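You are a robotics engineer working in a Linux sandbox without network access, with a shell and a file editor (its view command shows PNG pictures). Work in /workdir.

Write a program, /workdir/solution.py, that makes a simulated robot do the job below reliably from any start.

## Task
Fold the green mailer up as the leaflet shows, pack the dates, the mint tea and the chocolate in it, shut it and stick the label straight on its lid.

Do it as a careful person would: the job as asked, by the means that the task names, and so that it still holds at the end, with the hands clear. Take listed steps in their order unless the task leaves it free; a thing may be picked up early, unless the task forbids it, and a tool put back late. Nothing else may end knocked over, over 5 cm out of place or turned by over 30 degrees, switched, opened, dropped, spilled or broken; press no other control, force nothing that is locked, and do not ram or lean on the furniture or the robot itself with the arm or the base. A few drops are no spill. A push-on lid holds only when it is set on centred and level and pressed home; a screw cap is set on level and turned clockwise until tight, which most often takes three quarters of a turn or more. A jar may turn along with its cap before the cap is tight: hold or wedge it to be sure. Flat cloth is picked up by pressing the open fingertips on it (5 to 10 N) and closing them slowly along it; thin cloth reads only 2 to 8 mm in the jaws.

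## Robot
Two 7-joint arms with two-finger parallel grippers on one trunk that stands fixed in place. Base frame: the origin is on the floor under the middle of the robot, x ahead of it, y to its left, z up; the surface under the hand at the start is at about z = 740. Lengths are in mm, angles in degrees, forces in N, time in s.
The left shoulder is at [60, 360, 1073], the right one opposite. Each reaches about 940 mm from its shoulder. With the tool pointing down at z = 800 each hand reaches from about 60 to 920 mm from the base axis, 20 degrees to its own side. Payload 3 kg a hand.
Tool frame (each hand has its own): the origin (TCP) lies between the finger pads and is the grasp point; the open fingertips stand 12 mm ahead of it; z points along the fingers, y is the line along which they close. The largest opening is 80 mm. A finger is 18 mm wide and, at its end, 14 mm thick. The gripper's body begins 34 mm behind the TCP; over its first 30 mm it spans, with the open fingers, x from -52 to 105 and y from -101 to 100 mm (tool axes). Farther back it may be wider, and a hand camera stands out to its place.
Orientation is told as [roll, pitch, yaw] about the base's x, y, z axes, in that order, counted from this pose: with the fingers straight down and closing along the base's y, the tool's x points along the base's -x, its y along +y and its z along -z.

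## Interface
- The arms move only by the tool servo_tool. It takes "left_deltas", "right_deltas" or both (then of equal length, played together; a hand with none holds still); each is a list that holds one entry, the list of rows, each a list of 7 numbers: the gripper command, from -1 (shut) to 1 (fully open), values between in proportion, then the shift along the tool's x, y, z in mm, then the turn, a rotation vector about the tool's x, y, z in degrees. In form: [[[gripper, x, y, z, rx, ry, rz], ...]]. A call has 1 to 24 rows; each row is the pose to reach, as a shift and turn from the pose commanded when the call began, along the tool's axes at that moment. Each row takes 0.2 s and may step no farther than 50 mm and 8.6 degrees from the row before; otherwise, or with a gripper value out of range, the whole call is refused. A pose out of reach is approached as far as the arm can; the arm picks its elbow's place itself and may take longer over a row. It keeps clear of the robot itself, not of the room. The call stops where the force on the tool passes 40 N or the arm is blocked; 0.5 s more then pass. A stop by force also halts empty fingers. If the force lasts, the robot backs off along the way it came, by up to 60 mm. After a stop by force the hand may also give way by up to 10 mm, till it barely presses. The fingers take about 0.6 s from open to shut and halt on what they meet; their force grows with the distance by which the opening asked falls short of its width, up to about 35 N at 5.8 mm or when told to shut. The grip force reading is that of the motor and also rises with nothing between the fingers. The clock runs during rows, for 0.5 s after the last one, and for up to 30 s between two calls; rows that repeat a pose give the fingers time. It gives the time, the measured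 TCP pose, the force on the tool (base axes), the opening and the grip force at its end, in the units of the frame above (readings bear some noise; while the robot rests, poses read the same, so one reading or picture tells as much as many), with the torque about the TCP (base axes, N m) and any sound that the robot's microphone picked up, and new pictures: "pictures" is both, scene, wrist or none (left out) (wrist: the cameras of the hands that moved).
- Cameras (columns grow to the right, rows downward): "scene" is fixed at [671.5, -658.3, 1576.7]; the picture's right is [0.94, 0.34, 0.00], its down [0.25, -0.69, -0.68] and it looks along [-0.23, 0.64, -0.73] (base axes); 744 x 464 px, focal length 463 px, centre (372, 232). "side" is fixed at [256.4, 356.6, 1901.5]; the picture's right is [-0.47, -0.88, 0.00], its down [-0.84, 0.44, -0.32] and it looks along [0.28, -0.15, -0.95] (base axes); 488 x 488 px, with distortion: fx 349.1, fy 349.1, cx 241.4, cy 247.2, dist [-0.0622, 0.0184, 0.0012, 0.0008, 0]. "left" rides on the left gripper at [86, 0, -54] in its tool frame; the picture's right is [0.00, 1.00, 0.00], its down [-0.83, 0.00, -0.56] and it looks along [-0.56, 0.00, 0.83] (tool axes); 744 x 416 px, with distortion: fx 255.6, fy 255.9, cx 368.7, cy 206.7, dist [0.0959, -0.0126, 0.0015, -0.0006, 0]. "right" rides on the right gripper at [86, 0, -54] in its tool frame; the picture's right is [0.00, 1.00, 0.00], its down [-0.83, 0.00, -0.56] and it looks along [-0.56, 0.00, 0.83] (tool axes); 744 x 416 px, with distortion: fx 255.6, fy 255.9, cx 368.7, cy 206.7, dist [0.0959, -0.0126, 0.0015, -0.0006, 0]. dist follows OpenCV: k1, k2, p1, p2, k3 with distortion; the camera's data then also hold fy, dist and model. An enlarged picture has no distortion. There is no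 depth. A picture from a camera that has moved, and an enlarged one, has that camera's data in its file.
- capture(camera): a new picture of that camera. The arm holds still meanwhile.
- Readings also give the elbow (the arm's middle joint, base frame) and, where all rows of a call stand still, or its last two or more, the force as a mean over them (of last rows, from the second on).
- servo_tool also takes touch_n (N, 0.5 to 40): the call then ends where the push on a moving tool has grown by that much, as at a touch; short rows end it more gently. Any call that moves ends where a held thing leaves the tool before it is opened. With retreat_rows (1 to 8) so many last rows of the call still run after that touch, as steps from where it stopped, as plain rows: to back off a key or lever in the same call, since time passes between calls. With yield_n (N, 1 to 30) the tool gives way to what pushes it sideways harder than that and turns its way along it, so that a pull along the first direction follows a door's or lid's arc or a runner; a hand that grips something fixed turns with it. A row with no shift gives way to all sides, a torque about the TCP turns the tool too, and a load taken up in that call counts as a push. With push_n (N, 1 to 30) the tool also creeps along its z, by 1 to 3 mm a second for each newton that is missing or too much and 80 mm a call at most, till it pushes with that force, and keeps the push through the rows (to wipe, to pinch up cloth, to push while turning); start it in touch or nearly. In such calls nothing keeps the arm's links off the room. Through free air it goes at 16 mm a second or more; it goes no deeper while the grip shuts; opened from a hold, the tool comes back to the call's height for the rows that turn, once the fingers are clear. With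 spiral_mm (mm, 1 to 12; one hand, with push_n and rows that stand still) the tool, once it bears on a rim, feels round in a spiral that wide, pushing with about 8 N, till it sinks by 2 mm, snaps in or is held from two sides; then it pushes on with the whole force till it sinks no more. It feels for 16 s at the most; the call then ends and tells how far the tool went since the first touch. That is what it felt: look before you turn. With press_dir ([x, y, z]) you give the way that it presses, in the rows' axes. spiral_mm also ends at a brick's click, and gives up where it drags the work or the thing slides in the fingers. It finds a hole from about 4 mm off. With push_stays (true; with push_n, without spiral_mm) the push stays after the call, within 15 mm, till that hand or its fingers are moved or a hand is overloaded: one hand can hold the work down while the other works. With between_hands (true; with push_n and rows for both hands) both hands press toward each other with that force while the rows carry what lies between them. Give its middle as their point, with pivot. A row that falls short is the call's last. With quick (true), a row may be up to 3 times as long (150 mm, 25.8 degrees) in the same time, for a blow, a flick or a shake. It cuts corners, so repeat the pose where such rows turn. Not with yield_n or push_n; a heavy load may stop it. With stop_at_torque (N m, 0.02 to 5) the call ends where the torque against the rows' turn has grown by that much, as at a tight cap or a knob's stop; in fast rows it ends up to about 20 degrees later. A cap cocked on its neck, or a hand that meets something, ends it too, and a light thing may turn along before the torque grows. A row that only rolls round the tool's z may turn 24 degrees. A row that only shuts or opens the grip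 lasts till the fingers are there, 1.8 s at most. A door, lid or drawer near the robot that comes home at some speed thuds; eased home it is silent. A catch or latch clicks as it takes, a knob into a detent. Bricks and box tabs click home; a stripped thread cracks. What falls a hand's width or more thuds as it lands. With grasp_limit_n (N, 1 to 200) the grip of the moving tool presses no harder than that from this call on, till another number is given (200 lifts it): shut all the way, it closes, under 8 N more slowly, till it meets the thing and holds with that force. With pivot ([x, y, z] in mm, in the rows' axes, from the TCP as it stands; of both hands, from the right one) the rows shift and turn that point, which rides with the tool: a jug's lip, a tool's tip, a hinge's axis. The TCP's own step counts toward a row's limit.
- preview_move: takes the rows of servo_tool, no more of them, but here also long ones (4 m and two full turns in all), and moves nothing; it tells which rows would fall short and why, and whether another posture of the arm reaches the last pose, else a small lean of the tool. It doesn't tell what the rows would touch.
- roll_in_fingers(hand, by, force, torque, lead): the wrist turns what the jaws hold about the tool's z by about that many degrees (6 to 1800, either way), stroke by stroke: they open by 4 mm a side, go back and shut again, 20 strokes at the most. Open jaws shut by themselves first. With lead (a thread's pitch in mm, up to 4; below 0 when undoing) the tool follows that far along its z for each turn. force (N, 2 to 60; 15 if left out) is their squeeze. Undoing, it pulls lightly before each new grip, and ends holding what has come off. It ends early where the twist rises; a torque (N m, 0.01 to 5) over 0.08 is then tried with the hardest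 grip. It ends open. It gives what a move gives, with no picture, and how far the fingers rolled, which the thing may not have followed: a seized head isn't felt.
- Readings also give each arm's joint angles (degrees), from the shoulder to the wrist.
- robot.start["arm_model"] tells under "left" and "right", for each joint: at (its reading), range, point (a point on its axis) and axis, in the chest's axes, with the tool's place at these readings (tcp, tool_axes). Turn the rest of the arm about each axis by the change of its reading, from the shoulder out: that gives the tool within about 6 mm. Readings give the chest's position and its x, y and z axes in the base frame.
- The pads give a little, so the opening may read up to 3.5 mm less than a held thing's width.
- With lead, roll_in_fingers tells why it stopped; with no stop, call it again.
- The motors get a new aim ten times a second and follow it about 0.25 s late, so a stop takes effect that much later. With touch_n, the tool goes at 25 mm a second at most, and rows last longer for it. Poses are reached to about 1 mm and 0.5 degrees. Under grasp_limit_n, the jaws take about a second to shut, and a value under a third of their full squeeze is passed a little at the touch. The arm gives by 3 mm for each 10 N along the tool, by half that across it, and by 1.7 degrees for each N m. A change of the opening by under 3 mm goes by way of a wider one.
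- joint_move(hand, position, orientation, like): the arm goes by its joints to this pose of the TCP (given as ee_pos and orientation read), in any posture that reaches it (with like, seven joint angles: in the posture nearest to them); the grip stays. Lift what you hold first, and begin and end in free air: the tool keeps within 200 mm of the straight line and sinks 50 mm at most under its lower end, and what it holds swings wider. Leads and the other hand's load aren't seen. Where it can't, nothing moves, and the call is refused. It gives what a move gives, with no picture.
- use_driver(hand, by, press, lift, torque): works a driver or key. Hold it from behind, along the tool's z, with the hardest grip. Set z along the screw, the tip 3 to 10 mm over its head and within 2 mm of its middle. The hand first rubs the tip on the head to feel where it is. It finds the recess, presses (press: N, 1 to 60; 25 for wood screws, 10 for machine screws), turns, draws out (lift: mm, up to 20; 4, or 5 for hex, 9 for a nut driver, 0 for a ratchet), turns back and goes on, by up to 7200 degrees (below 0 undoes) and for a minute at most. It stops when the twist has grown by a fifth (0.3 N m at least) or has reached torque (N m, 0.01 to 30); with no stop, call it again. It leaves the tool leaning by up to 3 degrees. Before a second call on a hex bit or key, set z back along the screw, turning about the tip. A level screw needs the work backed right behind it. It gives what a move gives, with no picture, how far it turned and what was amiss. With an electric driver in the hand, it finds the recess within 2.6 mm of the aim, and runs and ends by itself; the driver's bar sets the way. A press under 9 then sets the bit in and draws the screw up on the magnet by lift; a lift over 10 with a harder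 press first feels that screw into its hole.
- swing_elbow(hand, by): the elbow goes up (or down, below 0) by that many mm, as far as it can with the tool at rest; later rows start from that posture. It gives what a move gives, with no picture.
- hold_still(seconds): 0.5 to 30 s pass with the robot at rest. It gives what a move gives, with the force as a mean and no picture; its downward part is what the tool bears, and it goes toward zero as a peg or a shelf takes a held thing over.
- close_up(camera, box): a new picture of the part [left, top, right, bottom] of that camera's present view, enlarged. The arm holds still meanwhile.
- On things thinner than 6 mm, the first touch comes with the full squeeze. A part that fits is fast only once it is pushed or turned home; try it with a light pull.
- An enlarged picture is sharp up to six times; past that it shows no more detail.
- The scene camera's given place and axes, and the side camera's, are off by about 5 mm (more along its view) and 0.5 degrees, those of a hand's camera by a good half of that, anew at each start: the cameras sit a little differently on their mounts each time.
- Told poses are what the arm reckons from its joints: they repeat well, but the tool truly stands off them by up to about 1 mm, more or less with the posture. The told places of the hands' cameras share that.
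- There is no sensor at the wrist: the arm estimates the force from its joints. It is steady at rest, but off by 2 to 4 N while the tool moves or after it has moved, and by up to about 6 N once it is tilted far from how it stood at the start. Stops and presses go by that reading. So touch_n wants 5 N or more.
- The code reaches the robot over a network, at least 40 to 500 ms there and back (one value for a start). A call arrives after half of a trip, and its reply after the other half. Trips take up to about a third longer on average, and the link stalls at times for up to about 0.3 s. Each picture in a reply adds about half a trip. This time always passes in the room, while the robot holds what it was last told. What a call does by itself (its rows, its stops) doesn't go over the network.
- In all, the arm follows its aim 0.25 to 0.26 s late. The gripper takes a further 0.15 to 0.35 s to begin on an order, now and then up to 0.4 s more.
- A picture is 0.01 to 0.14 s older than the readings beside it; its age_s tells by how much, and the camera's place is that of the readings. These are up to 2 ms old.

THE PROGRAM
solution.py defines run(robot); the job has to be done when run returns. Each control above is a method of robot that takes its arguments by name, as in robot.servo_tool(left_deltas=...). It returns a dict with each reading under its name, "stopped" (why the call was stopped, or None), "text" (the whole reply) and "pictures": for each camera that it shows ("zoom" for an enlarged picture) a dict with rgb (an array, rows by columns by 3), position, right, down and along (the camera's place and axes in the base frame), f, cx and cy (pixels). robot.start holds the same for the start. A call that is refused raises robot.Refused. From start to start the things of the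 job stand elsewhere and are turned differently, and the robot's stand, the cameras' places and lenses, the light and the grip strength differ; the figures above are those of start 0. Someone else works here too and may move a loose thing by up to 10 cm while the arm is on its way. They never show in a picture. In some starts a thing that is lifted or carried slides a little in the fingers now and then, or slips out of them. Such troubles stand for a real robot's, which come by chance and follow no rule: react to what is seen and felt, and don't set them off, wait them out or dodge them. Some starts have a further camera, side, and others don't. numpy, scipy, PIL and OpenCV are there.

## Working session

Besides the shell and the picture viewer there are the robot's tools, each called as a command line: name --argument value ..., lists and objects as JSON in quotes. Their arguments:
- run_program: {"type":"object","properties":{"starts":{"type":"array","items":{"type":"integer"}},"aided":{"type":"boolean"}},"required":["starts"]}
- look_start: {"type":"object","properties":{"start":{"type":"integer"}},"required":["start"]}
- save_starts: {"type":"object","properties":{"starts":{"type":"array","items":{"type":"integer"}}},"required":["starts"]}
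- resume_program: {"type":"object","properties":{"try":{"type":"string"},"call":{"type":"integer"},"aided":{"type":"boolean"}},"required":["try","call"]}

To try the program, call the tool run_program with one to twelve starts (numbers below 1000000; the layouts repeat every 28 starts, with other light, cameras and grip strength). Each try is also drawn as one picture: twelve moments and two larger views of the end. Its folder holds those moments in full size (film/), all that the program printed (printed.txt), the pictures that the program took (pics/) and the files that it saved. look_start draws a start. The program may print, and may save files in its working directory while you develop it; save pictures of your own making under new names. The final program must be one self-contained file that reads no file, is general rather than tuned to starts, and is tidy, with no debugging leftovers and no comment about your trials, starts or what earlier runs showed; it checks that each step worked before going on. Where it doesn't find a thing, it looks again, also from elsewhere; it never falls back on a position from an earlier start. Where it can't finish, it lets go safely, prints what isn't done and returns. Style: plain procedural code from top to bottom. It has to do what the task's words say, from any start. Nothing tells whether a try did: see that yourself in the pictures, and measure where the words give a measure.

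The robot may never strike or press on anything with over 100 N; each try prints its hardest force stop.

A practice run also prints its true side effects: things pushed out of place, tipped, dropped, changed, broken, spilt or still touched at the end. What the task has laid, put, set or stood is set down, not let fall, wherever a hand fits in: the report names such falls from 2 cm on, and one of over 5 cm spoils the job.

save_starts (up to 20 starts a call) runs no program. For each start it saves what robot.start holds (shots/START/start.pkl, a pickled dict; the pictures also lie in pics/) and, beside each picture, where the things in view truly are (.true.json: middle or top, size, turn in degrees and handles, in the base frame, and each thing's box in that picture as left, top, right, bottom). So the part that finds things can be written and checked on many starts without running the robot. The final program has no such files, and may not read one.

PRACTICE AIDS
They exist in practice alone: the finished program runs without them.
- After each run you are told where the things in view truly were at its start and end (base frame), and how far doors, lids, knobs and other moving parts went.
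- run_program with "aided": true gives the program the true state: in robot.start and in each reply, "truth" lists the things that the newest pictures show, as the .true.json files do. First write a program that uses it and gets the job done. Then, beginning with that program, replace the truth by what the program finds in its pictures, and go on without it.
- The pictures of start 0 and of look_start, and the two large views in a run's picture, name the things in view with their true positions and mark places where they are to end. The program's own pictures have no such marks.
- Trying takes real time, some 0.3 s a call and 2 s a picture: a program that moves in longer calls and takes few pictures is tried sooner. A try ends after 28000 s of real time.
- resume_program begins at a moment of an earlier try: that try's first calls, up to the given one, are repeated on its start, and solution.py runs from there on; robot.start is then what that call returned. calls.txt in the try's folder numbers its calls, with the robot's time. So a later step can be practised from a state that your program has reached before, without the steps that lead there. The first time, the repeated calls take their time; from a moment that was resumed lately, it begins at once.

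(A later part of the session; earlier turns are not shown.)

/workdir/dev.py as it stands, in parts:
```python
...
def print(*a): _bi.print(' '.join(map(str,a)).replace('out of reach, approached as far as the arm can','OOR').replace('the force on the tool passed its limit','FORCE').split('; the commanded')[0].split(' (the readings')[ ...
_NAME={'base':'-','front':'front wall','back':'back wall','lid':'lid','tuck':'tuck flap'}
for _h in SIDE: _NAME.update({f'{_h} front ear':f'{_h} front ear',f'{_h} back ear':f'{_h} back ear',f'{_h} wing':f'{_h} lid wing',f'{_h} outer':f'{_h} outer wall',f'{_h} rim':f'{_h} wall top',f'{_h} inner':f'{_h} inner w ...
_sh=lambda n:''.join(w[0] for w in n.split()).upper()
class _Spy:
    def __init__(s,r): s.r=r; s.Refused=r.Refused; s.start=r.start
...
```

```bash
cd /workdir && cat src/80_label.py src/10_base.py
```

```text
# ---------------------------------------------------------------- the label

LABEL_Y = -15  # its place on the lid
LABEL_SWIVEL = -1.2  # held by one corner, it turns this much while it is laid
LID_TOP = HEIGHT + 2.5


def corner_pinch():
    """The tool, in the label's frame, with its pads flat on the label's near right corner."""
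    return at(0, 0, 0, -90, lx=-90, frame=shift(0, -LABEL_PINCH, 0) @ turn(z=rig.slant))[0]


def take_label():
    """Pinch the corner that stands out from the feeder; the pads tilt only the way that the label bends."""
    def reach(back, z, grip, peel=0, lift=0):
        peeled = frame @ shift(17.4, 0, lift) @ turn(y=peel)  # about the feeder's edge
        return peeled @ shift(-12.4, 0, z) @ turn(y=48) @ corner_pinch() @ shift(0, 0, -back), grip

    frame = room.places['label']
    for height, span in ((130, 130), (260, 300), (130, 130)):
        settle('right', at(40, 0, height, lx=15, grip=0 if rig.slant else 80, frame=shift(*frame[:3, 3])))
        views = [picture('right')]
        found = find_label(views, frame[:2, 3], span)
        if found is None and rig.slant:
            return  # it was taken before a setback and still clings to the lower finger
        if found is not None:
            frame = room.places['label'] = found
            if height < 200:
                break
    frame = fit_label(views, frame, (10, 10, 1, 0.01, 0.01, 10))[1]
    x, y = frame[:2, 3] - SHOULDER['right']
    rig.slant = np.clip(np.degrees(np.arctan2(y, x)) + 25 - yaw_of(frame), 45, 55)
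    settle('right', at(-20, -60, 120, 0, ly=-35, grip=28, frame=shift(*frame[:3, 3])), reach(50, 30, 28), step=25)
    frame = fit_label(views + [picture('right')], frame, (5, 5, 1, 0.01, 0.01, 3))[1]
    go('right', reach(35, 0, 28), reach(0, 0, 28), reach(0, 13.5, 28), step=4)
    go('right', *[reach(0, 13.5, 0)] * 8, reach(0, 13.5, 0, 20), reach(0, 13.5, 0, 20, 18), step=1.5, swing=4)
    go('right', reach(5, 85, 0), step=10)


def label_on_lid():
    flat = mailer() @ shift(-LABEL_PINCH, LABEL_Y, LID_TOP)
    return fit_label([picture(hand) for hand in SIDE], flat, (8, 8, 2, 2, 3, 10))


def stick_label(attempt):
    """Lay the label's far edge on the lid, pin it with the left hand and draw the right one away."""
    def held(slope, tilt, above=0):
        chord = 35 + LABEL_PINCH - 2.4 * np.radians(1.6 * max(0, tilt - slope)) ** 2
        x, z = (39, LID_TOP + above) + chord * unit(180 - slope)
        return mailer() @ shift(x, LABEL_Y, z) @ turn(y=tilt)

    def pin(z):
        return at(36, LABEL_Y + 12, z, -90, ly=20, grip=FIST)

    look()
    if attempt:
        with suppress(Setback):
            return label_on_lid()
    settle('left', at(70, 80, 170, -135, lx=18, ly=18, grip=80))
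    take_label()
    grasp = corner_pinch()
    settle('right', (held(54, 48, 50) @ grasp, None), (held(54, 48, 12) @ grasp, None), step=25)
    views = [picture('left')]
    known.update(fit(BOX, views, known, {'x': 3, 'y': 3, 'yaw': 2}))
    x, y, _, _, _, yaw = fit_label(views, held(54, 54, 12), (8, 8, 1, 2, 5, 15))[0]
    grasp = np.linalg.inv(shift(x, y, 0) @ turn(z=yaw + LABEL_SWIVEL)) @ grasp
    go('right', *[(held(*place) @ grasp, None) for place in ((54, 48, 6), (53, 48), (43, 51), (34, 55), (25, 58))], step=2)
    go('left', pin(150), pin(100), step=20)
    go('left', pin(LID_TOP + 7), step=5)
    keep_pushing('left', 10)
    go('right', by('right', grip=8), wait=4)
    go('right', by('right', x=-8, y=-32), step=2)
    park('right', by('right', y=-120, z=80))
    park('left', by('left', z=40))


def press_label(attempt):
    """Measure how the label lies, and press all of it on with the fingertips."""
    def press(x, grip):
        top = LID_TOP - (WALL_X - x) / 20  # the shut lid slopes a little into the box
        rest = [at(x, y, top + 9, grip=grip)] * (1 if grip == rig.grip['left'] else 4)
        go('left', by('left', z=12), *rest, at(x, y, top + 3.5), step=13)
        bear_down('left', 10)

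    look({'lid': (79, 94)})
    (*_, skew), frame = label_on_lid()
    middle, y, _ = into(mailer(), out_of(frame, (LABEL_PINCH, 0, 0)))
    settle('right', by('right', y=-100))
    settle('left', at(middle + 27, y, LID_TOP + 20, grip=FIST))
    for grip in (FIST, 34):
        for x in middle + np.linspace(27, -27, 5):
            press(x, grip)
    press(10, 80)
    go('left', by('left', x=-13), step=2, wait=2)  # draws the back wall upright, as it sways under the presses
    park('left', by('left', z=60))
    park('right')
    look({'lid': (79, 94)})
    require('lid', 81)
    print(f'The label lies {abs(skew):.1f} degrees off square.')

"""Fold the green mailer, pack the three goods, shut it and stick the label on its lid.

Lengths are in mm, angles in degrees, forces in N. The mailer's frame has its origin on the table
under the middle of the base panel, x toward the lid, y to the left and z up.
"""
from contextlib import suppress
from types import SimpleNamespace

import cv2
import numpy as np
from scipy import ndimage
from scipy.spatial.transform import Rotation

SIDE = {'left': 1, 'right': -1}
OTHER = {'left': 'right', 'right': 'left'}
SHOULDER = {'left': (60, 360), 'right': (60, -360)}
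TABLE_Z = 740.0
DOWN = np.diag([-1.0, 1.0, -1.0, 1.0])  # the tool with its fingers straight down
TIP = (0, 0, 12)                        # the fingertips in the tool's frame
FIST = 2                                # the opening of fingers that push and hold nothing
BACK = 16                               # the backs of such fingers, from the tool's axis

HALF_CARD = 1.5   # half of the card's thickness
WALL_X = 51.3     # creases of the front and the back wall
WALL_Y = 103.0    # creases of the outer side walls
HEIGHT = 73.0     # of the walls
LID_DEPTH = 99.3
TUCK_DEPTH = 66.4

rig = SimpleNamespace(robot=None, reply=None, aim={}, grip={}, holds={}, pushes={},
                      carried=None, latched=[], clicked=False, slant=None)
room = SimpleNamespace(places={}, margin=25)  # where the things lie, and how far each spot is from them
known = {}  # all that was measured: the mailer's pose and folds, the cameras' seats


class Setback(Exception):
    """A step did not work."""


# ---------------------------------------------------------------- geometry

def unit(angle):
    return np.array([np.cos(np.radians(angle)), np.sin(np.radians(angle))])


def wrap(angle, middle=0.0, period=360.0):
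    return (angle - middle + period / 2) % period - period / 2 + middle


def ramp(value, start, end):
    return np.clip((value - start) / (end - start), 0, 1)


def shift(x, y, z):
    pose = np.eye(4)
    pose[:3, 3] = x, y, z
    return pose


def turn(x=0.0, y=0.0, z=0.0):
    """The turn by a rotation vector."""
    pose = np.eye(4)
    pose[:3, :3] = cv2.Rodrigues(np.radians([x, y, z]))[0]
    return pose


def turn_of(pose):
    return Rotation.from_matrix(pose[:3, :3]).as_rotvec(degrees=True)


def yaw_of(pose):
    return np.degrees(np.arctan2(pose[1, 0], pose[0, 0]))


def apart(a, b):
    """How far two poses differ: by their places, or by how far their turn moves the hand's body."""
    return max(np.linalg.norm(a[:3, 3] - b[:3, 3]), 1.7 * np.linalg.norm(turn_of(a.T @ b)))


def out_of(pose, points):
    return np.asarray(points) @ pose[:3, :3].T + pose[:3, 3]


def into(pose, points):
    return (np.asarray(points) - pose[:3, 3]) @ pose[:3, :3]


def unit_rows(vectors):
    return vectors / np.maximum(np.linalg.norm(vectors, axis=-1, keepdims=True), 1e-9)


def mailer(values=known):
    return shift(values['x'], values['y'], values['z']) @ turn(z=values['yaw'])


# ---------------------------------------------------------------- motion

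def at(x, y, z, yaw=0, lx=0, ly=0, grip=None, point=TIP, frame=None):
    """A waypoint with a point of the tool at (x, y, z); the hand leans by lx, ly toward +x, +y."""
    frame = mailer() if frame is None else frame
    posture = turn(y=lx) @ turn(x=-ly) @ turn(z=yaw) @ DOWN
    return frame @ shift(x, y, z) @ posture @ shift(*-np.array(point, float)), grip


def by(hand, x=0, y=0, z=0, grip=None):
    """A waypoint shifted from the hand's present aim along the mailer's axes."""
    return shift(*mailer()[:3, :3] @ [x, y, z]) @ rig.aim[hand], grip


def measured(hand):
    pose = shift(*rig.reply[hand + '_ee_pos'])
    pose[:3, :3] = Rotation.from_euler('xyz', rig.reply[hand + '_orientation'], degrees=True).as_matrix()
    return pose @ DOWN


def tip(hand):
    return into(mailer(), out_of(measured(hand), TIP))


def downward(hand):
    return (-rig.aim[hand][2, :3]).tolist()


def opening(hand):
    return rig.reply[hand + '_grip_width']


def coordinates(hand, pose):
    """Place, lean and yaw of a pose, with the yaw on the side to which the wrist can turn."""
    up = -pose[:3, 2]
    lean = unit_rows(np.cross([0, 0, 1], up)) * np.degrees(np.arccos(np.clip(up[2], -1, 1)))
    yaw = wrap(yaw_of(turn(*-lean) @ pose @ DOWN), SIDE[hand] * (0.9 * np.linalg.norm(lean) - 50))
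    return np.r_[pose[:3, 3], lean[:2], yaw]


def pose_from(c):
    return shift(*c[:3]) @ turn(c[3], c[4]) @ turn(z=c[5]) @ DOWN


def rows_through(ways, step, swing):
    """Each hand's rows through its waypoints, in time with the other; fast legs ease out."""
    rows = {hand: [(rig.aim[hand], rig.grip[hand])] for hand in ways}
    for leg in range(max(map(len, ways.values()))):
        legs, length, angle = {}, 0, 0
        for hand, way in ways.items():
            pose, grip = way[min(leg, len(way) - 1)]
            a, b = coordinates(hand, rows[hand][-1][0]), coordinates(hand, pose)
            legs[hand] = a, b, rows[hand][-1][1] if grip is None else grip
            probes = [pose_from(c) for c in np.linspace(a, b, 5)]
            angle = max(angle, *[4 * np.linalg.norm(turn_of(p.T @ q)) for p, q in zip(probes, probes[1:])])
            length = max(length, np.linalg.norm(b[:3] - a[:3]))
        count = max(1, int(np.ceil(max(length / step, angle / swing) - 1e-3)))
        shares = [i / count for i in range(1, count)]
        if length / count > 14:
            shares += [1 - 0.4 / count, 1 - 0.12 / count]
        for hand, (a, b, grip) in legs.items():
            rows[hand] += [(pose_from(a + share * (b - a)), grip) for share in shares + [1]]
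    return {hand: rows[hand][1:] for hand in ways}


def delta(hand, pose, grip):
    change = np.linalg.inv(rig.aim[hand]) @ pose
    return np.r_[np.clip(grip / 40 - 1, -1, 1), change[:3, 3], turn_of(change)].tolist()


def swing_elbow_up(hand):
    with suppress(rig.robot.Refused):
        rig.reply = rig.robot.swing_elbow(hand=hand, by=200)


def mind_left_elbow():
    """Tells whether the arm is so twisted that a long move would swing its elbow out to the room's wall."""
    twisted = abs(rig.reply['left_joint angles'][2]) > 60
    if twisted and rig.reply['left_elbow'][1] > SHOULDER['left'][1] + 70:
        swing_elbow_up('left')
    return twisted


def move(ways, step=40, swing=8, wait=0, retreat=True, **options):
    """Move hands through their waypoints by at most `step` and `swing` a row, then rest `wait` rows."""
    rows = {hand: way + way[-1:] * wait for hand, way in rows_through(ways, step, swing).items()}
    done, total = 0, max(map(len, rows.values()))
    rig.pushes = {hand: force for hand, force in rig.pushes.items() if hand not in ways}
    while done < total:
        end = done + (4 if step >= 25 and 'left' in ways and mind_left_elbow() else 24)
        deltas = {hand + '_deltas': [[delta(hand, *row) for row in rows[hand][done:end]]] for hand in ways}
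        reply = rig.reply = rig.robot.servo_tool(**deltas, **options)
        trouble = reply['stopped']
        rig.clicked |= 'click' in str(reply.get('heard'))
        for hand in ways:
            rig.aim[hand], rig.grip[hand] = rows[hand][:end][-1]
            short = apart(rig.aim[hand], measured(hand)) if f'{hand} hand out of reach' in reply['text'] else 0
            if trouble or 'push_n' in options or short > 3:
                rig.aim[hand] = measured(hand)
            if short > 10:
                trouble = 'a pose is out of reach'
        if not trouble:
            done = end
        elif trouble.startswith('stopped in row ') and got_over(trouble, ways):
            done += max(1, int(trouble.split()[3].strip(':')) - 1)
        else:
            rig.aim = {hand: measured(hand) for hand in SIDE}
            if retreat and any(f'({hand} hand)' in trouble for hand in ways):
                move({hand: [row_before(hand, rows[hand][:end])] for hand in ways}, step=10, retreat=False)
            raise Setback(trouble)


def got_over(trouble, moving):
    """Two stops do no harm: card that slides off a pushing hand, and a single jolt in the holding hand."""
    for hand, force in rig.pushes.items():
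        if hand not in moving and f'({hand} hand)' in trouble and 'force' in trouble:
            rig.aim[hand] = measured(hand)
            keep_pushing(hand, force)
            del rig.pushes[hand]
            return True
    return 'held thing left' in trouble and not rig.carried and not any(hand in rig.holds for hand in moving)


def row_before(hand, rows):
    """A waypoint a little way back along the rows on which a hand got stuck."""
    distances = [apart(pose, measured(hand)) for pose, _ in rows]
    passed = [index for index in range(np.argmin(distances)) if distances[index] > 25]
    return rows[max(passed, default=0)][0], None


def go(hand, *way, **options):
    move({hand: way}, **options)


def settle(hand, *way, **options):
    """Move to a place in free air and there take the aim from the readings, as a press offsets it."""
    go(hand, *way, wait=2, **options)
    if apart(rig.aim[hand], measured(hand)) > 1:
        rig.aim[hand] = measured(hand)


def feel(hand, waypoint, step=2):
    """Move toward a waypoint until the hand touches something."""
    with suppress(Setback):
        go(hand, waypoint, step=step, touch_n=7, retreat=False)


def bear_down(hand, force):
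    """Aim below the surface until the give of the arm makes up the force."""
    goal = rig.reply[hand + '_contact_force'][2] + force
    for _ in range(5):
        missing = goal - rig.reply[hand + '_contact_force'][2]
        if abs(missing) > 2.5:
            go(hand, by(hand, z=-0.3 * missing), step=2, wait=1)


def keep_pushing(hand, force, already=0):
    """Push straight down until the hand moves again, also through stops of the other hand."""
    bear_down(hand, 0.7 * force - already)
    go(hand, by(hand), wait=4, push_n=force, push_stays=True, press_dir=downward(hand))
    rig.pushes[hand] = force


def unwind(hand, position, orientation):
    """Go to a pose with the arm in its plain posture, if there is a way."""
    with suppress(rig.robot.Refused):
        rig.reply = rig.robot.joint_move(hand=hand, position=list(position), orientation=list(orientation),
                                         like=[-SIDE[hand] * 10, 0, 0, 140, 0, 45, 0])
        rig.aim[hand] = measured(hand)


def raise_elbow(hand):
    """Undo the drift of an arm's posture, which would swing its elbow out and lead its wrist into the stops."""
    if abs(rig.reply[hand + '_joint angles'][2]) > 30:
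        swing_elbow_up(hand)
    _, pitch, twist, *_ = rig.reply[hand + '_joint angles']
    if abs(twist) > 30 and abs(pitch) < 20:
        unwind(hand, rig.reply[hand + '_ee_pos'], rig.reply[hand + '_orientation'])


def dwell(seconds):
    rig.reply = rig.robot.hold_still(seconds=seconds)
```

```bash
cd /workdir && cat src/40_room.py src/50_hold.py
```

```text
# ---------------------------------------------------------------- room on the table

CELL = 5
MAP = grid(np.arange(-100, 1300, CELL), np.arange(-900, 900, CELL))
SPOTS = grid(np.arange(350, 720, 10), np.arange(-250, 310, 10))  # where the mailer may be put

# For each stage: where the hands pass low beside the mailer, and the points that each has to reach.
STAGES = {
    'wing': ([(120, 320, -195, -90), (165, 275, -235, -195)], [('right', 215, -130), ('left', -25, 20)]),
    'walls': ([(290, 410, -75, 5), (-100, 100, 190, 335)], [('right', 300, -50), ('right', -120, -36), ('left', 0, 210)]),
    'left': ([(-140, 70, 100, 400), (70, 145, 120, 275)], [('left', -30, 260), ('right', -50, -60)]),
    'right': ([(-140, 70, -390, -100), (70, 145, -275, -120)], [('right', -30, -260), ('left', -50, 60)]),
    'lid': ([(-100, 160, -230, -100), (-60, 250, -90, 330)], [('left', -40, 70), ('right', -40, -100)])}


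def cells(points):
    index = np.rint((points[..., :2] - MAP[0, 0, :2]) / CELL).astype(int).clip(0, np.array(MAP.shape[:2]) - 1)
    return index[..., 0], index[..., 1]


def within(frame, x0, x1, y0, y1):
    x, y, _ = np.moveaxis(into(frame, MAP), -1, 0)
    return (x > x0) & (x < x1) & (y > y0) & (y < y1)


def distance_from(mask):
    return CELL * (ndimage.distance_transform_edt(~mask) - ndimage.distance_transform_edt(mask))


def map_room(views):
    """Map the table: a spot is free if some picture shows bare wood there, or the mailer lies on it."""
    table = MAP + [0, 0, known['z']]
    free = np.any([in_sight(view, table) & (sample(view, 'wood', project(view, table)) > 0.5) for view in views], axis=0)
    free = cv2.morphologyEx(np.uint8(free), cv2.MORPH_OPEN, disc(2))
    flat = into(mailer(), MAP)[..., :2]
    for normals, offsets in BOX.planes.values():
        free |= (flat @ normals.T - offsets).max(axis=-1) < 10
    parts = ndimage.label(cv2.morphologyEx(free, cv2.MORPH_CLOSE, disc(4)))[0]
    free = parts == parts[cells(mailer()[:3, 3])]
    room.edge = np.percentile(MAP[free.argmax(axis=0)[free.any(axis=0)], 0, 0], 45)
    board = np.any([within(room.places[name], -72, 72, -45, 45) for name in GOODS], axis=0)
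    feeder = within(room.places['label'], -12, 135, -62, 62)
    tall = feeder | (~free & (MAP[..., 0] > room.edge + 60) & (distance_from(board | feeder) > 50))
    room.from_tall, room.from_board = distance_from(tall), distance_from(board)


def crowding(places, yaw, zones=(), reaches=()):
    """How badly the hands would fare with the mailer at each of these places."""
    cost = np.zeros(places.shape[:-1])
    for x0, x1, y0, y1 in zones:
        points = out_of(turn(z=yaw), grid(np.linspace(x0, x1, 9), np.linspace(y0, y1, 9)).reshape(-1, 3))
        cost += ((room.margin - room.from_tall[cells(places[..., None, :] + points)].min(axis=-1)).clip(0) / 6) ** 2
    for hand, x, y in reaches:
        radius = np.linalg.norm((places + out_of(turn(z=yaw), (x, y, 0)))[..., :2] - SHOULDER[hand], axis=-1)
        cost += ((radius - 770).clip(0) / 6) ** 2 + ((380 - radius).clip(0) / 15) ** 2
    return cost


def obstruction(yaw, margin=20):
    """How badly the mailer itself would fit at each spot, with a margin to the board."""
    points = into(mailer(), placed(panel_poses(known), BOX.owner, BOX.points))[::3]
    index = cells(SPOTS[..., None, :] + out_of(turn(z=yaw), points))
    return (((20 - room.from_tall[index].min(axis=-1)).clip(0) / 4) ** 2
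            + (5 * (1 - room.from_board[index].min(axis=-1) / margin).clip(0)) ** 2
            + ((room.edge + 90 - SPOTS[..., 0]).clip(0) / 6) ** 2)


def plan_slide(stage, slack=2.5):
    """Poses (x, y, yaw) that lead the mailer to the best place for a stage; none if it stands well."""
    def cost(yaw):
        liking = ((SPOTS[..., 0] - 470) / 60) ** 2 + ((SPOTS[..., 1] - 30) / 150) ** 2 + (yaw / 12) ** 2
        return liking + obstruction(yaw, 120 if stage == 'lid' else 20) + crowding(SPOTS, yaw, *STAGES[stage])

    away = np.linalg.norm(SPOTS[..., :2] - [known['x'], known['y']], axis=-1)
    costs = {yaw: cost(yaw) for yaw in range(-25, 26, 5)}
    goal = min(costs, key=lambda yaw: costs[yaw].min())
    if cost(wrap(known['yaw'])).flat[away.argmin()] < costs[goal].min() + slack:
        return []
    yaws = np.linspace(wrap(known['yaw']), goal, max(9, int(abs(wrap(known['yaw']) - goal) / 5)))[1:]
    effort = 0.1 * (grid(range(-4, 5), range(-4, 5)) ** 2).sum(axis=-1)
    totals = [away ** 2]
    for yaw in yaws:
        totals.append(ndimage.grey_erosion(totals[-1], structure=-effort, mode='nearest') + obstruction(yaw))
    path, onward = [], 100 * costs[goal]
    for yaw, total in zip(yaws[::-1], totals[::-1]):
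        spot = SPOTS.reshape(-1, 3)[(total + onward).argmin()]
        path.insert(0, (spot[0], spot[1], yaw))
        onward = 0.001 * ((SPOTS - spot) ** 2).sum(axis=-1) + 1e9 * (abs(SPOTS - spot).max(axis=-1) > 41)
    return path


# ---------------------------------------------------------------- holding the mailer

def side_of(hand):
    """The side of the mailer that lies toward this hand."""
    return SIDE[hand] if abs(wrap(known['yaw'])) < 90 else -SIDE[hand]


def park(hand, *way, y=200):
    """Bring a hand to its own side of the mailer, from where its camera sees all of it."""
    s = SIDE[hand]
    frame = shift(max(known['x'], 440), known['y'], known['z']) @ turn(z=np.clip(wrap(known['yaw'], 0, 180), -20, 20))
    settle(hand, *way, at(-20, s * y, 170, 0, 0, s * 15, 80, frame=frame))
    raise_elbow(hand)


def let_go(hand):
    """Put back what the hand carries, draw its fingers out along their length and park it."""
    if hand == 'left' and rig.carried:
        width, above, down = rig.carried
        if abs(opening(hand) - width) < 8:
            go(hand, by(hand, z=max(0, CARRY_HEIGHT - tip(hand)[2])), above, step=13)
            feel(hand, down, step=5)
        rig.carried = None
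    hold = rig.holds.pop(hand, None)
    if hold in (None, 'pinch'):
        go(hand, by(hand, grip=min(80, opening(hand) + (60 if hold else 12))), wait=2, grasp_limit_n=SOFT_GRIP)
    way = []
    if tip(hand)[2] < 160 or abs(tip(hand)[1]) < 150:
        clear = shift(0, 0, 25) @ rig.aim[hand] @ shift(0, 0, -10)
        way = [(clear, None), (clear @ shift(0, 0, -75), None)]
    go(hand, by(hand), *way, step=20, grasp_limit_n=200)
    park(hand)


def approach(hand, way, **options):
    """Go along a way that is given relative to the mailer, and again if that has been moved meanwhile."""
    for _ in range(3):
        before = mailer()
        settle(hand, *way(), **options)
        look()
        if apart(before, mailer()) < 8:
            return
    raise Setback('the mailer does not stay put')


def press_on(hand, hold, x, y, z, force, **posture):
    """Hold the mailer down with two spread fingertips."""
    approach(hand, lambda: [at(x, y, z + 90, **posture), at(x, y, z + 45, **posture)])
    go(hand, at(x, y, z + 8, **posture), at(x, y, z + 4, **posture), step=8)
    rig.holds[hand] = hold
    bear_down(hand, force)
    known['base'] = 0.0


def pinch_front_wall(hand, flip=0):
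    """Take the front wall between the fingers: firmly if it is upright, lightly if it slants."""
    def fork(above, angle, grip=56):
        x, z = (61 if upright else 56) * unit(angle)
        return at(-WALL_X - x - upright * above / 4, s * 60, z - 8.5 + above, flip - s * 90,
                  lx=lean, grip=grip, frame=panel_poses(known)[0])

    s, upright = side_of(hand), known['front'] > 75
    lean = min(-3, 85 - known['back']) if upright else 0  # keeps the hand's body off the lid
    approach(hand, lambda: [fork(90, known['front']), fork(45, known['front'])])
    go(hand, fork(30, known['front']), fork(0, known['front']), step=12)
    rig.holds[hand] = 'pinch'
    go(hand, fork(0, 90 + lean if upright else known['front'], 0), wait=8, step=2, grasp_limit_n=200 if upright else 12)
    if not 1 < opening(hand) < (8 if upright else 35):
        raise Setback('the front wall is not between the fingers')


def pinch_side_wall(hand):
    """Take a rolled side wall between the fingers, leaning away from the flaps folded over the box."""
    def fork(above, grip=40):
        return at(-22 - 0.7 * above, SIDE[hand] * 99.5, 60 + above, lx=-35, grip=grip)

    approach(hand, lambda: [fork(90), fork(45)])
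    go(hand, fork(0), step=12)
    rig.holds[hand] = 'pinch'
    go(hand, fork(0, 0), wait=6, grasp_limit_n=20)
    if not 3 < opening(hand) < 15:
        raise Setback('the side wall is not between the fingers')


def slide(hand, path):
    """Lead the mailer over the table by a wall, as far along the path as the wrist can turn."""
    def length(flip):
        wrist = wrap(known['yaw'] + flip - side_of(hand) * 90, -SIDE[hand] * 80) - wrap(known['yaw'])
        return np.argmin([abs(wrist + yaw + SIDE[hand] * 80) < 120 for _, _, yaw in path] + [False])

    flip = max((0, 180), key=length)
    path = path[:length(flip)]
    settle(OTHER[hand], at(450, -SIDE[hand] * 400, 260, 0, 0, -SIDE[hand] * 20, frame=shift(0, 0, known['z'])))
    if known['tuck'] > 30:
        pinch_side_wall(hand)
    else:
        pinch_front_wall(hand, flip)
    if known['front'] <= 75:
        look({'front': (known['front'] - 3, known['front'] + 9 + 2 * known['base']), 'base': (0, known['base'])})
    grasp = np.linalg.inv(mailer()) @ rig.aim[hand]
    try:
        go(hand, *[(shift(x, y, known['z'] + 4) @ turn(z=yaw) @ grasp, None) for x, y, yaw in path], step=13, swing=5.5)
        go(hand, by(hand, z=-4), step=2, wait=1)
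    finally:
        pose = measured(hand) @ np.linalg.inv(grasp)
        known.update(x=pose[0, 3], y=pose[1, 3], yaw=yaw_of(pose))


def lay_out(stage):
    """Slide the flat mailer to where there is room for a stage, with its lid away from the robot."""
    for slack in (2.5, 4, 6, 9, 15):
        path = plan_slide(stage, slack)
        if not path:
            return
        rest = known['front']
        slide('right', path)
        let_go('right')
        park('left')
        look({'front': (rest - 6, rest + 9)})
    raise Setback('the mailer did not stay where it was slid')


def hold_front_wall(hand, stage):
    """Bring the mailer to the place for a stage and hold it down by its front wall."""
    if rig.holds.get(hand) == 'pinch':
        return
    path = plan_slide(stage)
    if path:
        slide(hand, path)
    else:
        pinch_front_wall(hand)
    keep_pushing(hand, 18)
    park(OTHER[hand])
    look()


def hold_side_wall():
    """The right hand holds the box down by the top of its right wall, as far out of the lid's way as it can."""
    def on_top():
        return np.linalg.norm(tip('right') - (0, -99, HEIGHT + 10)) < 9

    if 'right' in rig.holds:
        if on_top():
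            return
        let_go('right')
    path = plan_slide('lid', 8 if known['tuck'] > 30 else 2.5)
    if path and known['lid'] < 20:
        slide('left', path)
        let_go('left')
        park('right')
    for y in (-103.3, -101):
        press_on('right', 'side wall', 0, y, HEIGHT + 3, 17, yaw=-90, ly=-70, grip=58, point=(-8.8, 0, 9.5))
        if on_top():
            keep_pushing('right', 25, 17)
            return look()
        let_go('right')
    raise Setback('the fingers missed the top of the right wall')
```

```bash
cd /workdir && cat src/60_fold.py; cut -c1-150 runs/092_start543990/log.txt | sed -n '1,/^#20/p' | grep -E "^#|v[0-9]" | awk '{print}' | head -130
```

```text
# ---------------------------------------------------------------- folding
# A crease springs back by a third or more, so each is bent well past its angle and held for a while.

WALL_GRIP = 25  # a harder squeeze snaps a side wall shut with a jolt


def require(name, low, high=180):
    if not low <= known[name] <= high:
        raise Setback(f'the {name} stands at {known[name]:.0f} degrees')


def behind_wall(end, s, angle, radius, y, lx=0, skew=0, z=0.7):
    """A shut finger's flat back on the outside of the front (end -1) or back (end 1) wall."""
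    cos, sin = unit(angle)
    return at(end * (WALL_X + radius * cos + HALF_CARD * sin), s * y, z + radius * sin, -s * (90 - skew),
              lx=lx, grip=FIST, point=(0, -s * end * BACK, 12))


def lift_by_edge(hand, end, length, y, skew, squeeze, top):
    """Lift a flat panel by pressing a finger against its cut edge and leading that up an arc."""
    def edge(angle, radius, z=0.7):
        return behind_wall(end, side_of(hand), angle, radius, y, -2 * end, skew, z)

    settle(hand, edge(0, length + 6, 110), edge(0, length + 6, 8))
    go(hand, edge(0, length + 5, -0.8), edge(0, length - squeeze, -0.8), step=2)
    go(hand, *[edge(angle, length - squeeze) for angle in (3, 6, *range(10, top + 1, 10))], step=8)
    dwell(2)
    go(hand, edge(0.8 * top, length - squeeze / 2), edge(0.6 * top, length), edge(0.4 * top, length + 3),
       edge(0.4 * top, length + 15), step=10)
    park(hand, by(hand, z=90))


def raise_front_wall(attempt):
    def cost(choice):
        hand, y = choice
        s = side_of(hand)
        zones = [(-245, -120, s * (y - 22), s * (y + 22)), (-160, -120, s * y, s * (y + 105))]
        return (crowding(mailer()[:3, 3], known['yaw'], zones, [(hand, -145, s * y), (OTHER[hand], 110, -s * 35)])
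                + y / 40 + SIDE[hand] * wrap(known['yaw'], 0, 180) / 50)

    if known['front'] < 33:
        hand, y = min([(hand, y) for hand in SIDE for y in (40, 65, 88)], key=cost)
        park(hand)
        s = side_of(hand)
        if s == SIDE[hand]:
            posture = {'lx': 38, 'point': (-7.5, 0, 11)}
        else:
            posture = {'yaw': 180 - s * 30, 'lx': 17.3, 'ly': -s * 10, 'point': (6.5, 0, 12)}
        press_on(OTHER[hand], 'base', 11, s * (y - 75), 3, 19, grip=80, **posture)
        look()
        lift_by_edge(hand, -1, HEIGHT, y, 0, (8, 8, 7, 10)[attempt % 4], 80)
        let_go(OTHER[hand])
        look({'front': (0, 70)})
    require('front', 33)


def raise_back_wall(attempt):
    if known['back'] < 9:
        lay_out('wing')
        press_on('left', 'base', -20, 20, 3, 23, lx=14, grip=80)
        look()
        lift_by_edge('right', 1, 154, 126, 19, (5.3, 5.3, 6.5, 4.5)[attempt % 4], 50)
        look({'back': (0, 36), 'lid': (-9, 21)})
        let_go('left')
        look({'base': (0, 30)})
    require('back', 9)


def hold_left_flap():
    if 'left' not in rig.holds:
        lay_out('walls')
        press_on('left', 'flap', 0, 210, 3, 25, yaw=-90, ly=8, grip=72)


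def fold_back_wall(attempt):
    """Lead the tuck flap's end over, slide down the lid and bend the back wall far forward."""
    def end(angle, out, z):
        x, up = (HEIGHT + LID_DEPTH + TUCK_DEPTH - 1) * unit(angle)
        return at(WALL_X + x + out, -50, up + z, 90, grip=FIST, point=(0, BACK, 12))

    def wall(angle, radius, lx):
        return behind_wall(1, -1, angle, radius, np.interp(radius, (80, 215), (-10, 50)), lx)

    hold_left_flap()
    look()
    start, top = known['back'] + 0.7 * known['lid'] + 0.3 * known['tuck'], 152 + 2 * attempt
    over = [(90, 220, 0), (100, 220, 8), (110, 220, 16), (120, 220, 24), (130, 215, 30), (130, 80, 30), (130, 64, 28)]
    go('right', at(100, -200, 290, 90, grip=FIST), end(start, 12, 50), end(start, 12, -14))
    go('right', *[end(angle, -4 if angle < 60 else 0, -15) for angle in np.arange(start, 85, 10)],
       *[wall(*place) for place in over], step=13)
    go('right', *[wall(angle, 64, 22) for angle in (132, 136, 140)], step=3)
    go('right', *[wall(angle, 64, 22) for angle in (145, 150, 154, top)], step=1)
    dwell(8)
    back = [(148, 64, 22), (135, 64, 28), (130, 80, 30), (125, 150, 34), (120, 215, 28), *over[2::-1]]
    go('right', *[wall(*place) for place in back], end(80, 0, -15), end(76, 5, -15), step=13.5)
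    park('right', by('right', z=55), at(60, -200, 280, 60))
    known.update(back=87.0, lid=1.0)
    look({'back': (60, 96), 'lid': (-2, 19), 'left back ear': (-45, 0), 'right back ear': (-45, 0)})
    require('back', 79)


def straighten_lid(attempt):
    """A lid that has kinked forward would be in the side flaps' way: pinch its wing and bend it back."""
    def pinch(grip, y=126, up=130, recline=0):
        return beside_lid(-1, 0, y, up, grip, lean=52, recline=recline)

    if known['lid'] > 5:
        hold_left_flap()
        go('right', pinch(50, 200, 190), pinch(50), step=20)
        go('right', *[pinch(0)] * 5, *[pinch(0, recline=angle) for angle in np.linspace(0, 30 + 5 * attempt, 8)], wait=10)
        go('right', *[pinch(0, recline=angle) for angle in (24, 18, 12)], *[pinch(50, recline=12)] * 5)
        park('right', pinch(50, 200, 190, 12))
        known['lid'] = 0.0
        look({'back': (60, 96), 'lid': (-15, 18)})
    require('lid', -20, 5)


def fold_front_wall(attempt):
    def wall(angle, radius=60, out=0, z=0):
        cos, sin = unit(angle)
        return at(-(WALL_X + radius * cos + HALF_CARD * sin + out), -36, radius * sin + HALF_CARD * (1 - cos) + z,
                  lx=-12, grip=FIST, point=(-8.8, 0, 9.5))

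    hold_left_flap()
    start = known['front']
    go('right', wall(start, HEIGHT, 16, 70), wall(start, HEIGHT, 10, -10))
    go('right', *[wall(angle, HEIGHT, -3, -12) for angle in np.arange(start, 75, 10)],
       *[wall(angle) for angle in (80, 90, 100, 110, 120, 130, 138)], step=6)
    go('right', wall(143), wall(148 + 4 * attempt), step=1)
    dwell(6)
    go('right', *[wall(angle) for angle in range(140, 60, -10)], step=13.5)
    park('right', by('right', x=-10, y=-25, z=60))
    known.update(front=88.0)
    look({'front': (60, 102), 'left front ear': (-36, 0), 'right front ear': (-36, 0)})
    require('front', 83)


def fold_ears(attempt, hand):
    """Break each ear's crease between the fingers, then push both ears in together."""
    def fork(x, y, grip, z=11.3):
        return at(x, s * y, z, s * 90, ly=s * 52, grip=grip)

    s, ears = SIDE[hand], [f'{hand} front ear', f'{hand} back ear']
    hold_front_wall(OTHER[hand], hand)
    go(hand, at(-20, s * 230, 130, s * 20, ly=s * 25, grip=80), fork(-28, 185, 80, 60), fork(-28, 165, 80, 20))
    for end, ear in zip((-1, 1), ears):
        if known[ear] < 40:
            go(hand, fork(end * 42, 158, 80), fork(end * 42, 136, 80), fork(end * 28, 139, 80), step=8)
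            closing = (141, 70), (141, 60), (140, 50), (139, 42), (138, 34), (136, 26), (134, 18), (131, 10)
            go(hand, *[fork(end * 28, y, grip) for y, grip in closing],
               fork(end * 24, 126, 10), fork(end * 20, 123, 10), wait=5)
            go(hand, *[fork(end * 20, 123, 36)] * 3, fork(end * 22, 158, 36), fork(end * 10, 158, 80), step=10)
            known[ear] = 27.0
    go(hand, fork(0, 185, 80, 50), step=13, wait=2)
    look()
    go(hand, fork(0, 158, 80), fork(0, 132, 80), step=10)
    go(hand, *[fork(0, y, grip) for y, grip in ((130, 70), (128, 60), (125, 50), (121, 40), (116, 30), (83, 30))], step=4)
    go(hand, *[fork(0, 83, grip) for grip in (34, 38, 42, 46 + attempt)])
    dwell(5)
    go(hand, *[fork(0, 83, 30)] * 3, fork(0, 160, 30), fork(0, 190, 80, 70), step=15, wait=2)
    known.update(dict.fromkeys(ears, 88.0))
    look(dict.fromkeys(ears, (-30, 105)))
    for ear in ears:
        require(ear, 75)


def raise_side_wall(hand):
    """The holding hand lifts the mailer so that the other gets under the side flap and bends it up."""
    def under(angle, radius, z=0):
        cos, sin = unit(angle)
        return at(-30 if angle else -40, s * (WALL_Y + radius * cos + HALF_CARD * sin), z + radius * sin, s * 90,
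                  ly=s * 52, grip=FIST, point=(6.5, 0, 12))

    s, holder, outer = SIDE[hand], OTHER[hand], f'{hand} outer'
    held, grasp = measured(holder), mailer() @ shift(*tip(holder))
    height = 30 if rig.latched else 39  # it sags until a side wall stiffens it
    lifted = shift(0, 0, height) @ grasp @ turn(s * 4, 5) @ np.linalg.inv(grasp) @ held, None
    settle(holder, lifted, step=8, swing=2)
    go(holder, lifted)
    go(hand, under(0, 178, 100), under(0, 168, 40), step=20)
    go(hand, under(0, 162, 36), under(0, 138, 36), step=8)
    move({holder: [(shift(0, 0, 2) @ held, None)], hand: [under(20, 140)]}, step=5, swing=2)
    keep_pushing(holder, 18)
    go(hand, *[under(angle, 140 - angle / 10) for angle in (30, 40, 50, 60, 70, 78)], step=10)
    dwell(2)
    go(hand, *[under(angle, 135) for angle in (60, 50, 40, 30)], under(30, 175), step=13)
    park(hand, by(hand, z=70), y=280)
    known[outer] = 30.0
    look({outer: (0, 54), f'{hand} inner': (0, 45), 'back': (69, 93)})
    require(outer, 18)


def square_back_wall(hand, top):
    """Nudge the lid forward by its wing; the ear of a leaning back wall would be in the inner wall's way."""
    def behind_wing(angle, y=134, above=0):
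        x, z = (WALL_X + HALF_CARD, above) + 118 * unit(angle)
        return at(x, s * y, z, s * 90, ly=s * 52, grip=FIST, point=(0, s * BACK, 12))

    s, start = SIDE[hand], known['back'] - 7
    go(hand, behind_wing(start, 190, 60), behind_wing(start), step=20)
    go(hand, behind_wing(top), step=4, wait=3)
    go(hand, behind_wing(85), behind_wing(85, 190, 60), step=13)
    park(hand, y=280)
    look({'back': (69, 93)})
    require('back', 84)


def astride(hand, z, grip, y=100, lean=0, angle=90):
    """The fingers on both sides of a side wall that stands at an angle."""
    s = SIDE[hand]
    wall = mailer() @ shift(0, s * WALL_Y, 0) @ turn(x=s * (angle - 90))
    return at(np.interp(angle, (74, 90), (-20, -12)), s * (y - WALL_Y), z, ly=s * lean, grip=grip, frame=wall)


def curl_side_flap(hand):
    """Stand a straight side flap up with the back of a finger, and bend its upper half over the ears."""
    def push(y, z, ly=-2):
        return at(-18, s * y, z, ly=s * ly, grip=80, point=(0, -s * 55, 12))

    def end(angle, out, z):
        return push(*(WALL_Y + out, z) + np.linalg.norm(chord) * unit(angle))

    def rolled(curl):
        crest = (WALL_Y, HALF_CARD) + HEIGHT * unit(91) + 7 * unit(91 + curl / 2)
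        return push(*crest + 50 * unit(91 + curl) + HALF_CARD * unit(1 + curl), ly=0)

    s = SIDE[hand]
    slopes = np.cumsum([known[f'{hand} {name}'] for name in ('outer', 'rim', 'inner')])
    chord = unit(slopes) @ (HEIGHT, 7, 69)
    start = np.degrees(np.arctan2(chord[1], chord[0]))
    go(hand, end(start, 12, 40), end(start, 12, -18))
    go(hand, *[end(angle, -3 if angle < 60 else 0, -19) for angle in np.arange(start, 85, 10)], rolled(0), step=8)
    go(hand, *[rolled(curl) for curl in range(15, 106, 15)], step=5)
    go(hand, *[astride(hand, z, grip) for z, grip in ((55, 78), (45, 66), (38, 50), (36, 35), (36, 20), (37, 0))],
       step=3, wait=5, grasp_limit_n=WALL_GRIP)


def stand_curled_flap(hand):
    """Stand up a flap that has sprung open, and keep the outer finger on it while the inner one closes."""
    start = min(known[f'{hand} outer'], 90)
    go(hand, *[astride(hand, z, 56, 86, angle=start) for z in (150, 90)], step=20)
    go(hand, astride(hand, 62, 56, 86, angle=start),
       *[astride(hand, 62, 56, 76, angle=angle) for angle in np.linspace(start, 90, 6)], astride(hand, 42, 56, 76), step=4)
    for grip in range(48, 15, -8):
        go(hand, by(hand, grip=grip), astride(hand, 36, grip, 104 - grip / 2), step=2)
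    go(hand, by(hand, grip=0), astride(hand, 37, 0), step=2, wait=3, grasp_limit_n=WALL_GRIP)


def latch_side_wall(hand):
    """Press the squeezed wall down until its tab clicks; rocking the hand outward lifts the tab over the base."""
    for lean, y, force in ((8, 102, 22), (12, 104, 28), (8, 107, 28), (15, 104, 30), (5, 109, 30)):
        if opening(hand) > 9.5:
            go(hand, astride(hand, 39, 0, y, lean), swing=3, wait=2)
        go(hand, astride(hand, 39, 0, y), swing=3, wait=1)
        if opening(hand) < 6 or opening(hand) > 30:
            break
        if opening(hand) < 11:
            go(hand, astride(hand, 32, 0, y), step=2, grasp_limit_n=200)
            go(hand, by(hand), wait=10, push_n=force, grasp_limit_n=7)
            go(hand, by(hand, grip=16), wait=3, grasp_limit_n=WALL_GRIP)
            if rig.clicked:
                return
            settle(hand, by(hand, z=11), step=4)
            go(hand, astride(hand, 37, 0), wait=4)
    raise Setback('the tab did not click into its slot')


def roll_side_wall(attempt, hand):
    """Stand the side wall up, roll its inner wall in over the ears and press the tab into its slot."""
    s, folds = SIDE[hand], [f'{hand} {name}' for name in ('outer', 'rim', 'inner', 'front ear', 'back ear')]
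    outer, rim, inner = folds[:3]
    hold_front_wall(OTHER[hand], hand)
    if known[outer] < 18:
        raise_side_wall(hand)
    if known['back'] < 85:
        square_back_wall(hand, (92 if rig.latched else 96) + attempt // 2)
    if known[rim] + known[inner] > 70:
        stand_curled_flap(hand)
    else:
        curl_side_flap(hand)
    if opening(hand) > 6:
        known.update({outer: 48.0, rim: 52.0, inner: 58.0})  # as it springs back if it is let go now
    latch_side_wall(hand)
    settle(hand, by(hand, grip=40), astride(hand, 95, 40), step=13, grasp_limit_n=200)
    park(hand, by(hand, z=35))
    view, beside = picture(hand), out_of(mailer(), grid(range(-25, 26, 5), s * np.arange(116, 137, 4)))
    rig.clicked = False
    if sample(view, 'green', project(view, beside)).mean() > 0.3:
        raise Setback('the tab did not stay in its slot')
    known.update(dict.fromkeys(folds, 90.0))
    rig.latched += folds
    look(thorough=True)

#0 [0] t=0 finding the things
#1 [13] t=18 raising the front wall
  [17] v9 q.99(227) (391,8,13) err(0.7,-0.9,-0.1)
  [22] v11 q.99(148) (391,8,13) err(0.7,-1.0,-0.1)
  [32] v13 q.99(397) (394,9,13) err(0.2,-2.2,-0.5) F=42
#2 [33] t=60 raising the back wall
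  [37] v15 q.97(282) (394,9,12) err(0.3,-2.4,-0.5)
  [41] v17 q.96(182) (389,8,12) err(0.5,-1.7,-0.5) B=-0 F=44/44
  [49] v19 q.99(427) (420,30,0) err(0.3,-1.0,0.2) F=39
  [52] v21 q.99(203) (420,30,0) err(-0.3,-1.4,0.1)
  [57] v23 q.99(121) (420,30,0) err(-0.4,-1.5,0.2)
  [65] v25 q.99(116) (420,29,-0) err(-0.0,-2.1,-0.2) B=14/12 L=-3
  [69] v27 q.99(397) (420,29,-0) err(-1.7,-1.6,-0.2) tilt13 B=13
#3 [70] t=132 folding the back wall
  [73] v29 q.99(334) (420,31,-0) err(-1.8,-0.1,-0.2) tilt13
  [79] v31 q.99(213) (420,31,-0) err(-1.1,-0.2,-0.3)
  [92] v33 q.99(181) (418,31,-1) err(-0.9,-0.1,0.2) B=87 L=2 LBE=-15/-13 RBE=-15/-13
#4 [93] t=192 straightening the lid
#5 [94] t=192 folding the front wall
  [103] v35 q.89(187 RFE) (423,32,-0) err(-0.4,0.5,-0.1) F=84 LFE=-5/-6 RFE=-17/-6
#6 [104] t=220 changing hands
  [111] v37 q.89(321 RFE) (422,30,0) err(-0.6,-2.1,0.1) RFE=-17/-6
#7 [112] t=231 folding the left ears
  [116] v39 q.93(228 RFE) (422,31,0) err(-0.6,-1.2,0.2) RFE=-17/-6
  [125] v41 q.86(147 RFE) (420,-30,-10) err(-0.1,-1.6,0.4) RFE=-16/-6
  [135] v43 q.81(74 RFE) (423,-31,-11) err(1.8,-1.2,-0.6) RFE=-16/-6
  [142] v45 q.87(126 RFE) (422,-31,-10) err(1.3,-2.4,0.0) LFE=86/86 LBE=89/89 RFE=-16/-6
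#8 [143] t=298 rolling the left wall in
  [157] v47 q.90(168 RFE) (421,-30,-9) err(-0.8,-3.5,-0.3) B=79/78 LO=36 LI=3/1 RFE=-16/-6
  [163] v49 q.84(153 RFE) (421,-30,-9) err(0.2,-3.8,-0.1) B=88/87 RFE=-16/-6
  [177] v52 q.87(116 RFE)>.88(125)>.84(155 RFE) (422,-30,-9) err(0.2,-3.8,-0.4) F=111/86 RFE=-11/-6
#9 [178] t=381 changing hands
  [186] v54 q.87(314 RFE) (422,-29,-9) err(0.1,-3.0,-0.3) RFE=-10/-6
#10 [187] t=399 folding the right ears
  [191] v56 q.50(3 B F L LW)>.50(3 B F L LW) (406,-26,-5) err(-16.1,-0.2,3.7) F=111/86
  [194] v58 q.89(246) (421,-27,-9) err(-1.4,-0.9,-0.0)
  [197] v60 q.90(215) (422,-27,-9) err(-0.5,-0.9,-0.1)
  [206] v62 q.99(226) (429,160,5) err(0.2,-0.8,-0.0)
  [217] v64 q.98(125) (431,161,6) err(-0.2,-0.8,-0.2)
  [224] v66 q.99(175) (431,161,5) err(-0.2,-0.2,0.4) RFE=87 RBE=89
#11 [225] t=477 rolling the right wall in
  [240] v68 q.90(174 F) (430,160,5) err(0.0,-0.3,-0.4) F=82/87 B=87/87 RO=36 RI=5/1
  [256] v71 q.99(174) (431,159,4) err(-0.3,-0.2,0.4)
#12 [257] t=547 folding the right wing
  [268] v73 q.99(185) (431,159,4) err(-0.0,0.4,0.5) RW=93/93
#13 [269] t=579 changing hands
  [279] v75 q.98(381) (437,159,5) err(1.1,-1.0,-0.3)
#14 [280] t=594 folding the tuck flap
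  [284] v77 q.93(184) (436,161,5) err(0.3,0.6,-0.3)
  [295] v79 q.97(210) (381,-4,11) err(1.3,-2.0,0.5)
  [298] v81 q.97(211) (381,-4,11) err(0.7,-2.0,0.3)
  [305] v83 q.97(195) (381,-4,11) err(0.6,-2.8,0.3)
  [317] v85 q.95(194) (381,-3,11) err(-0.0,-2.4,0.3) L=-3/-4 T=55 LW=1/2
#15 [318] t=673 folding the left wing
  [328] v87 q.96(218) (382,-3,11) err(1.3,-2.6,0.3) LW=95/96
#16 [329] t=704 opening the lid wide
  [338] v89 q.96(242) (382,-2,11) err(0.4,-2.4,0.2) L=-54
#17 [339] t=730 packing the dates
  [351] v93 q.85(166) (382,-1,11) err(1.2,-0.7,0.3)
#18 [358] t=769 packing the mint tea
  [372] v99 q.84(158) (383,-0,11) err(1.6,-0.4,0.3)
#19 [379] t=810 packing the chocolate
  [393] v104 q.83(155) (382,-0,11) err(1.2,-0.4,0.4)
#20 [400] t=851 changing hands
```

```bash
cd /workdir && cat tr.py | head -30; python3 - <<'E'
import json
for i,l in enumerate(open('runs/092_start543990/trace.jsonl')):
    r=json.loads(l)
    if i==400: print(r.keys())
    if 400<=i<=460:
        print({k:r[k] for k in r if k in('i','n')} , end=' ')
        break
E
```

```text
"""tr.py RUN a b: readings of calls a..b"""
import sys,json,glob
d=sorted(glob.glob(f'/workdir/runs/{sys.argv[1]}*'))[0]
for l in open(d+'/trace.jsonl'):
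    t=json.loads(l)
    if int(sys.argv[2])<=t['n']<=int(sys.argv[3]):
        r=lambda v:[round(x) for x in v]
        print(t['n'],t['clock'],t['where'][-2:],*[f"{h[0]}{r(t[h+'_ee_pos'])} F{r(t[h+'_contact_force'])} w{t[h+'_grip_width']}" for h in('left','right')],(t['stopped'] or '')[:40])
```

```bash
cd /workdir && cat x/elbow.py; cat mk.py | head -80
```

```text
import sys,json,glob,numpy as np
for d in sorted(glob.glob('/workdir/runs/'+sys.argv[1])):
    T=[json.loads(l) for l in open(d+'/trace.jsonl')]; o=[]
    for h,s in (('left',1),('right',-1)):
        m={}
        for t in T: m[t['step']]=max(m.get(t['step'],0),s*t[h+'_elbow'][1])
        o.append(h[0]+' '+' '.join(f'{k}:{v:.0f}' for k,v in m.items() if v>int(sys.argv[2])))
    print(d.split('start')[-1],*o,sep=' | ')
"""mk.py final | [stop=N] [tries=N] [from=RUN:STEP]"""
import sys,glob,pickle,zlib,base64,numpy as np
a=dict(x.split('=') for x in sys.argv[1:] if '=' in x)
s=''.join(open(f).read() for f in sorted(glob.glob('/workdir/src/*.py')))
if 'final' not in sys.argv:
    st=None
    if 'from' in a:
        r,k=a['from'].split(':'); d=sorted(glob.glob(f'/workdir/runs/{r}*'))[0]; x=pickle.load(open(f'{d}/state{k}.pkl','rb'))
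        x['room']={k:(v.round().astype(np.int16) if isinstance(v,np.ndarray) and v.ndim==2 and v.size>100 else v) for k,v in x['room'].items()}
        st=base64.b64encode(zlib.compress(pickle.dumps(x))).decode(); print('resume',d.split('/')[-1],'call',x['n'])
    s+=open('/workdir/dev.py').read()+f"_STOP={a.get('stop',99)}; _TRIES={a.get('tries',9)}; _STATE={st!r}\n"
    if 'add' in a: s+=open(a['add']).read()
open('/workdir/solution.py','w').write(s); compile(s,'solution.py','exec')
```

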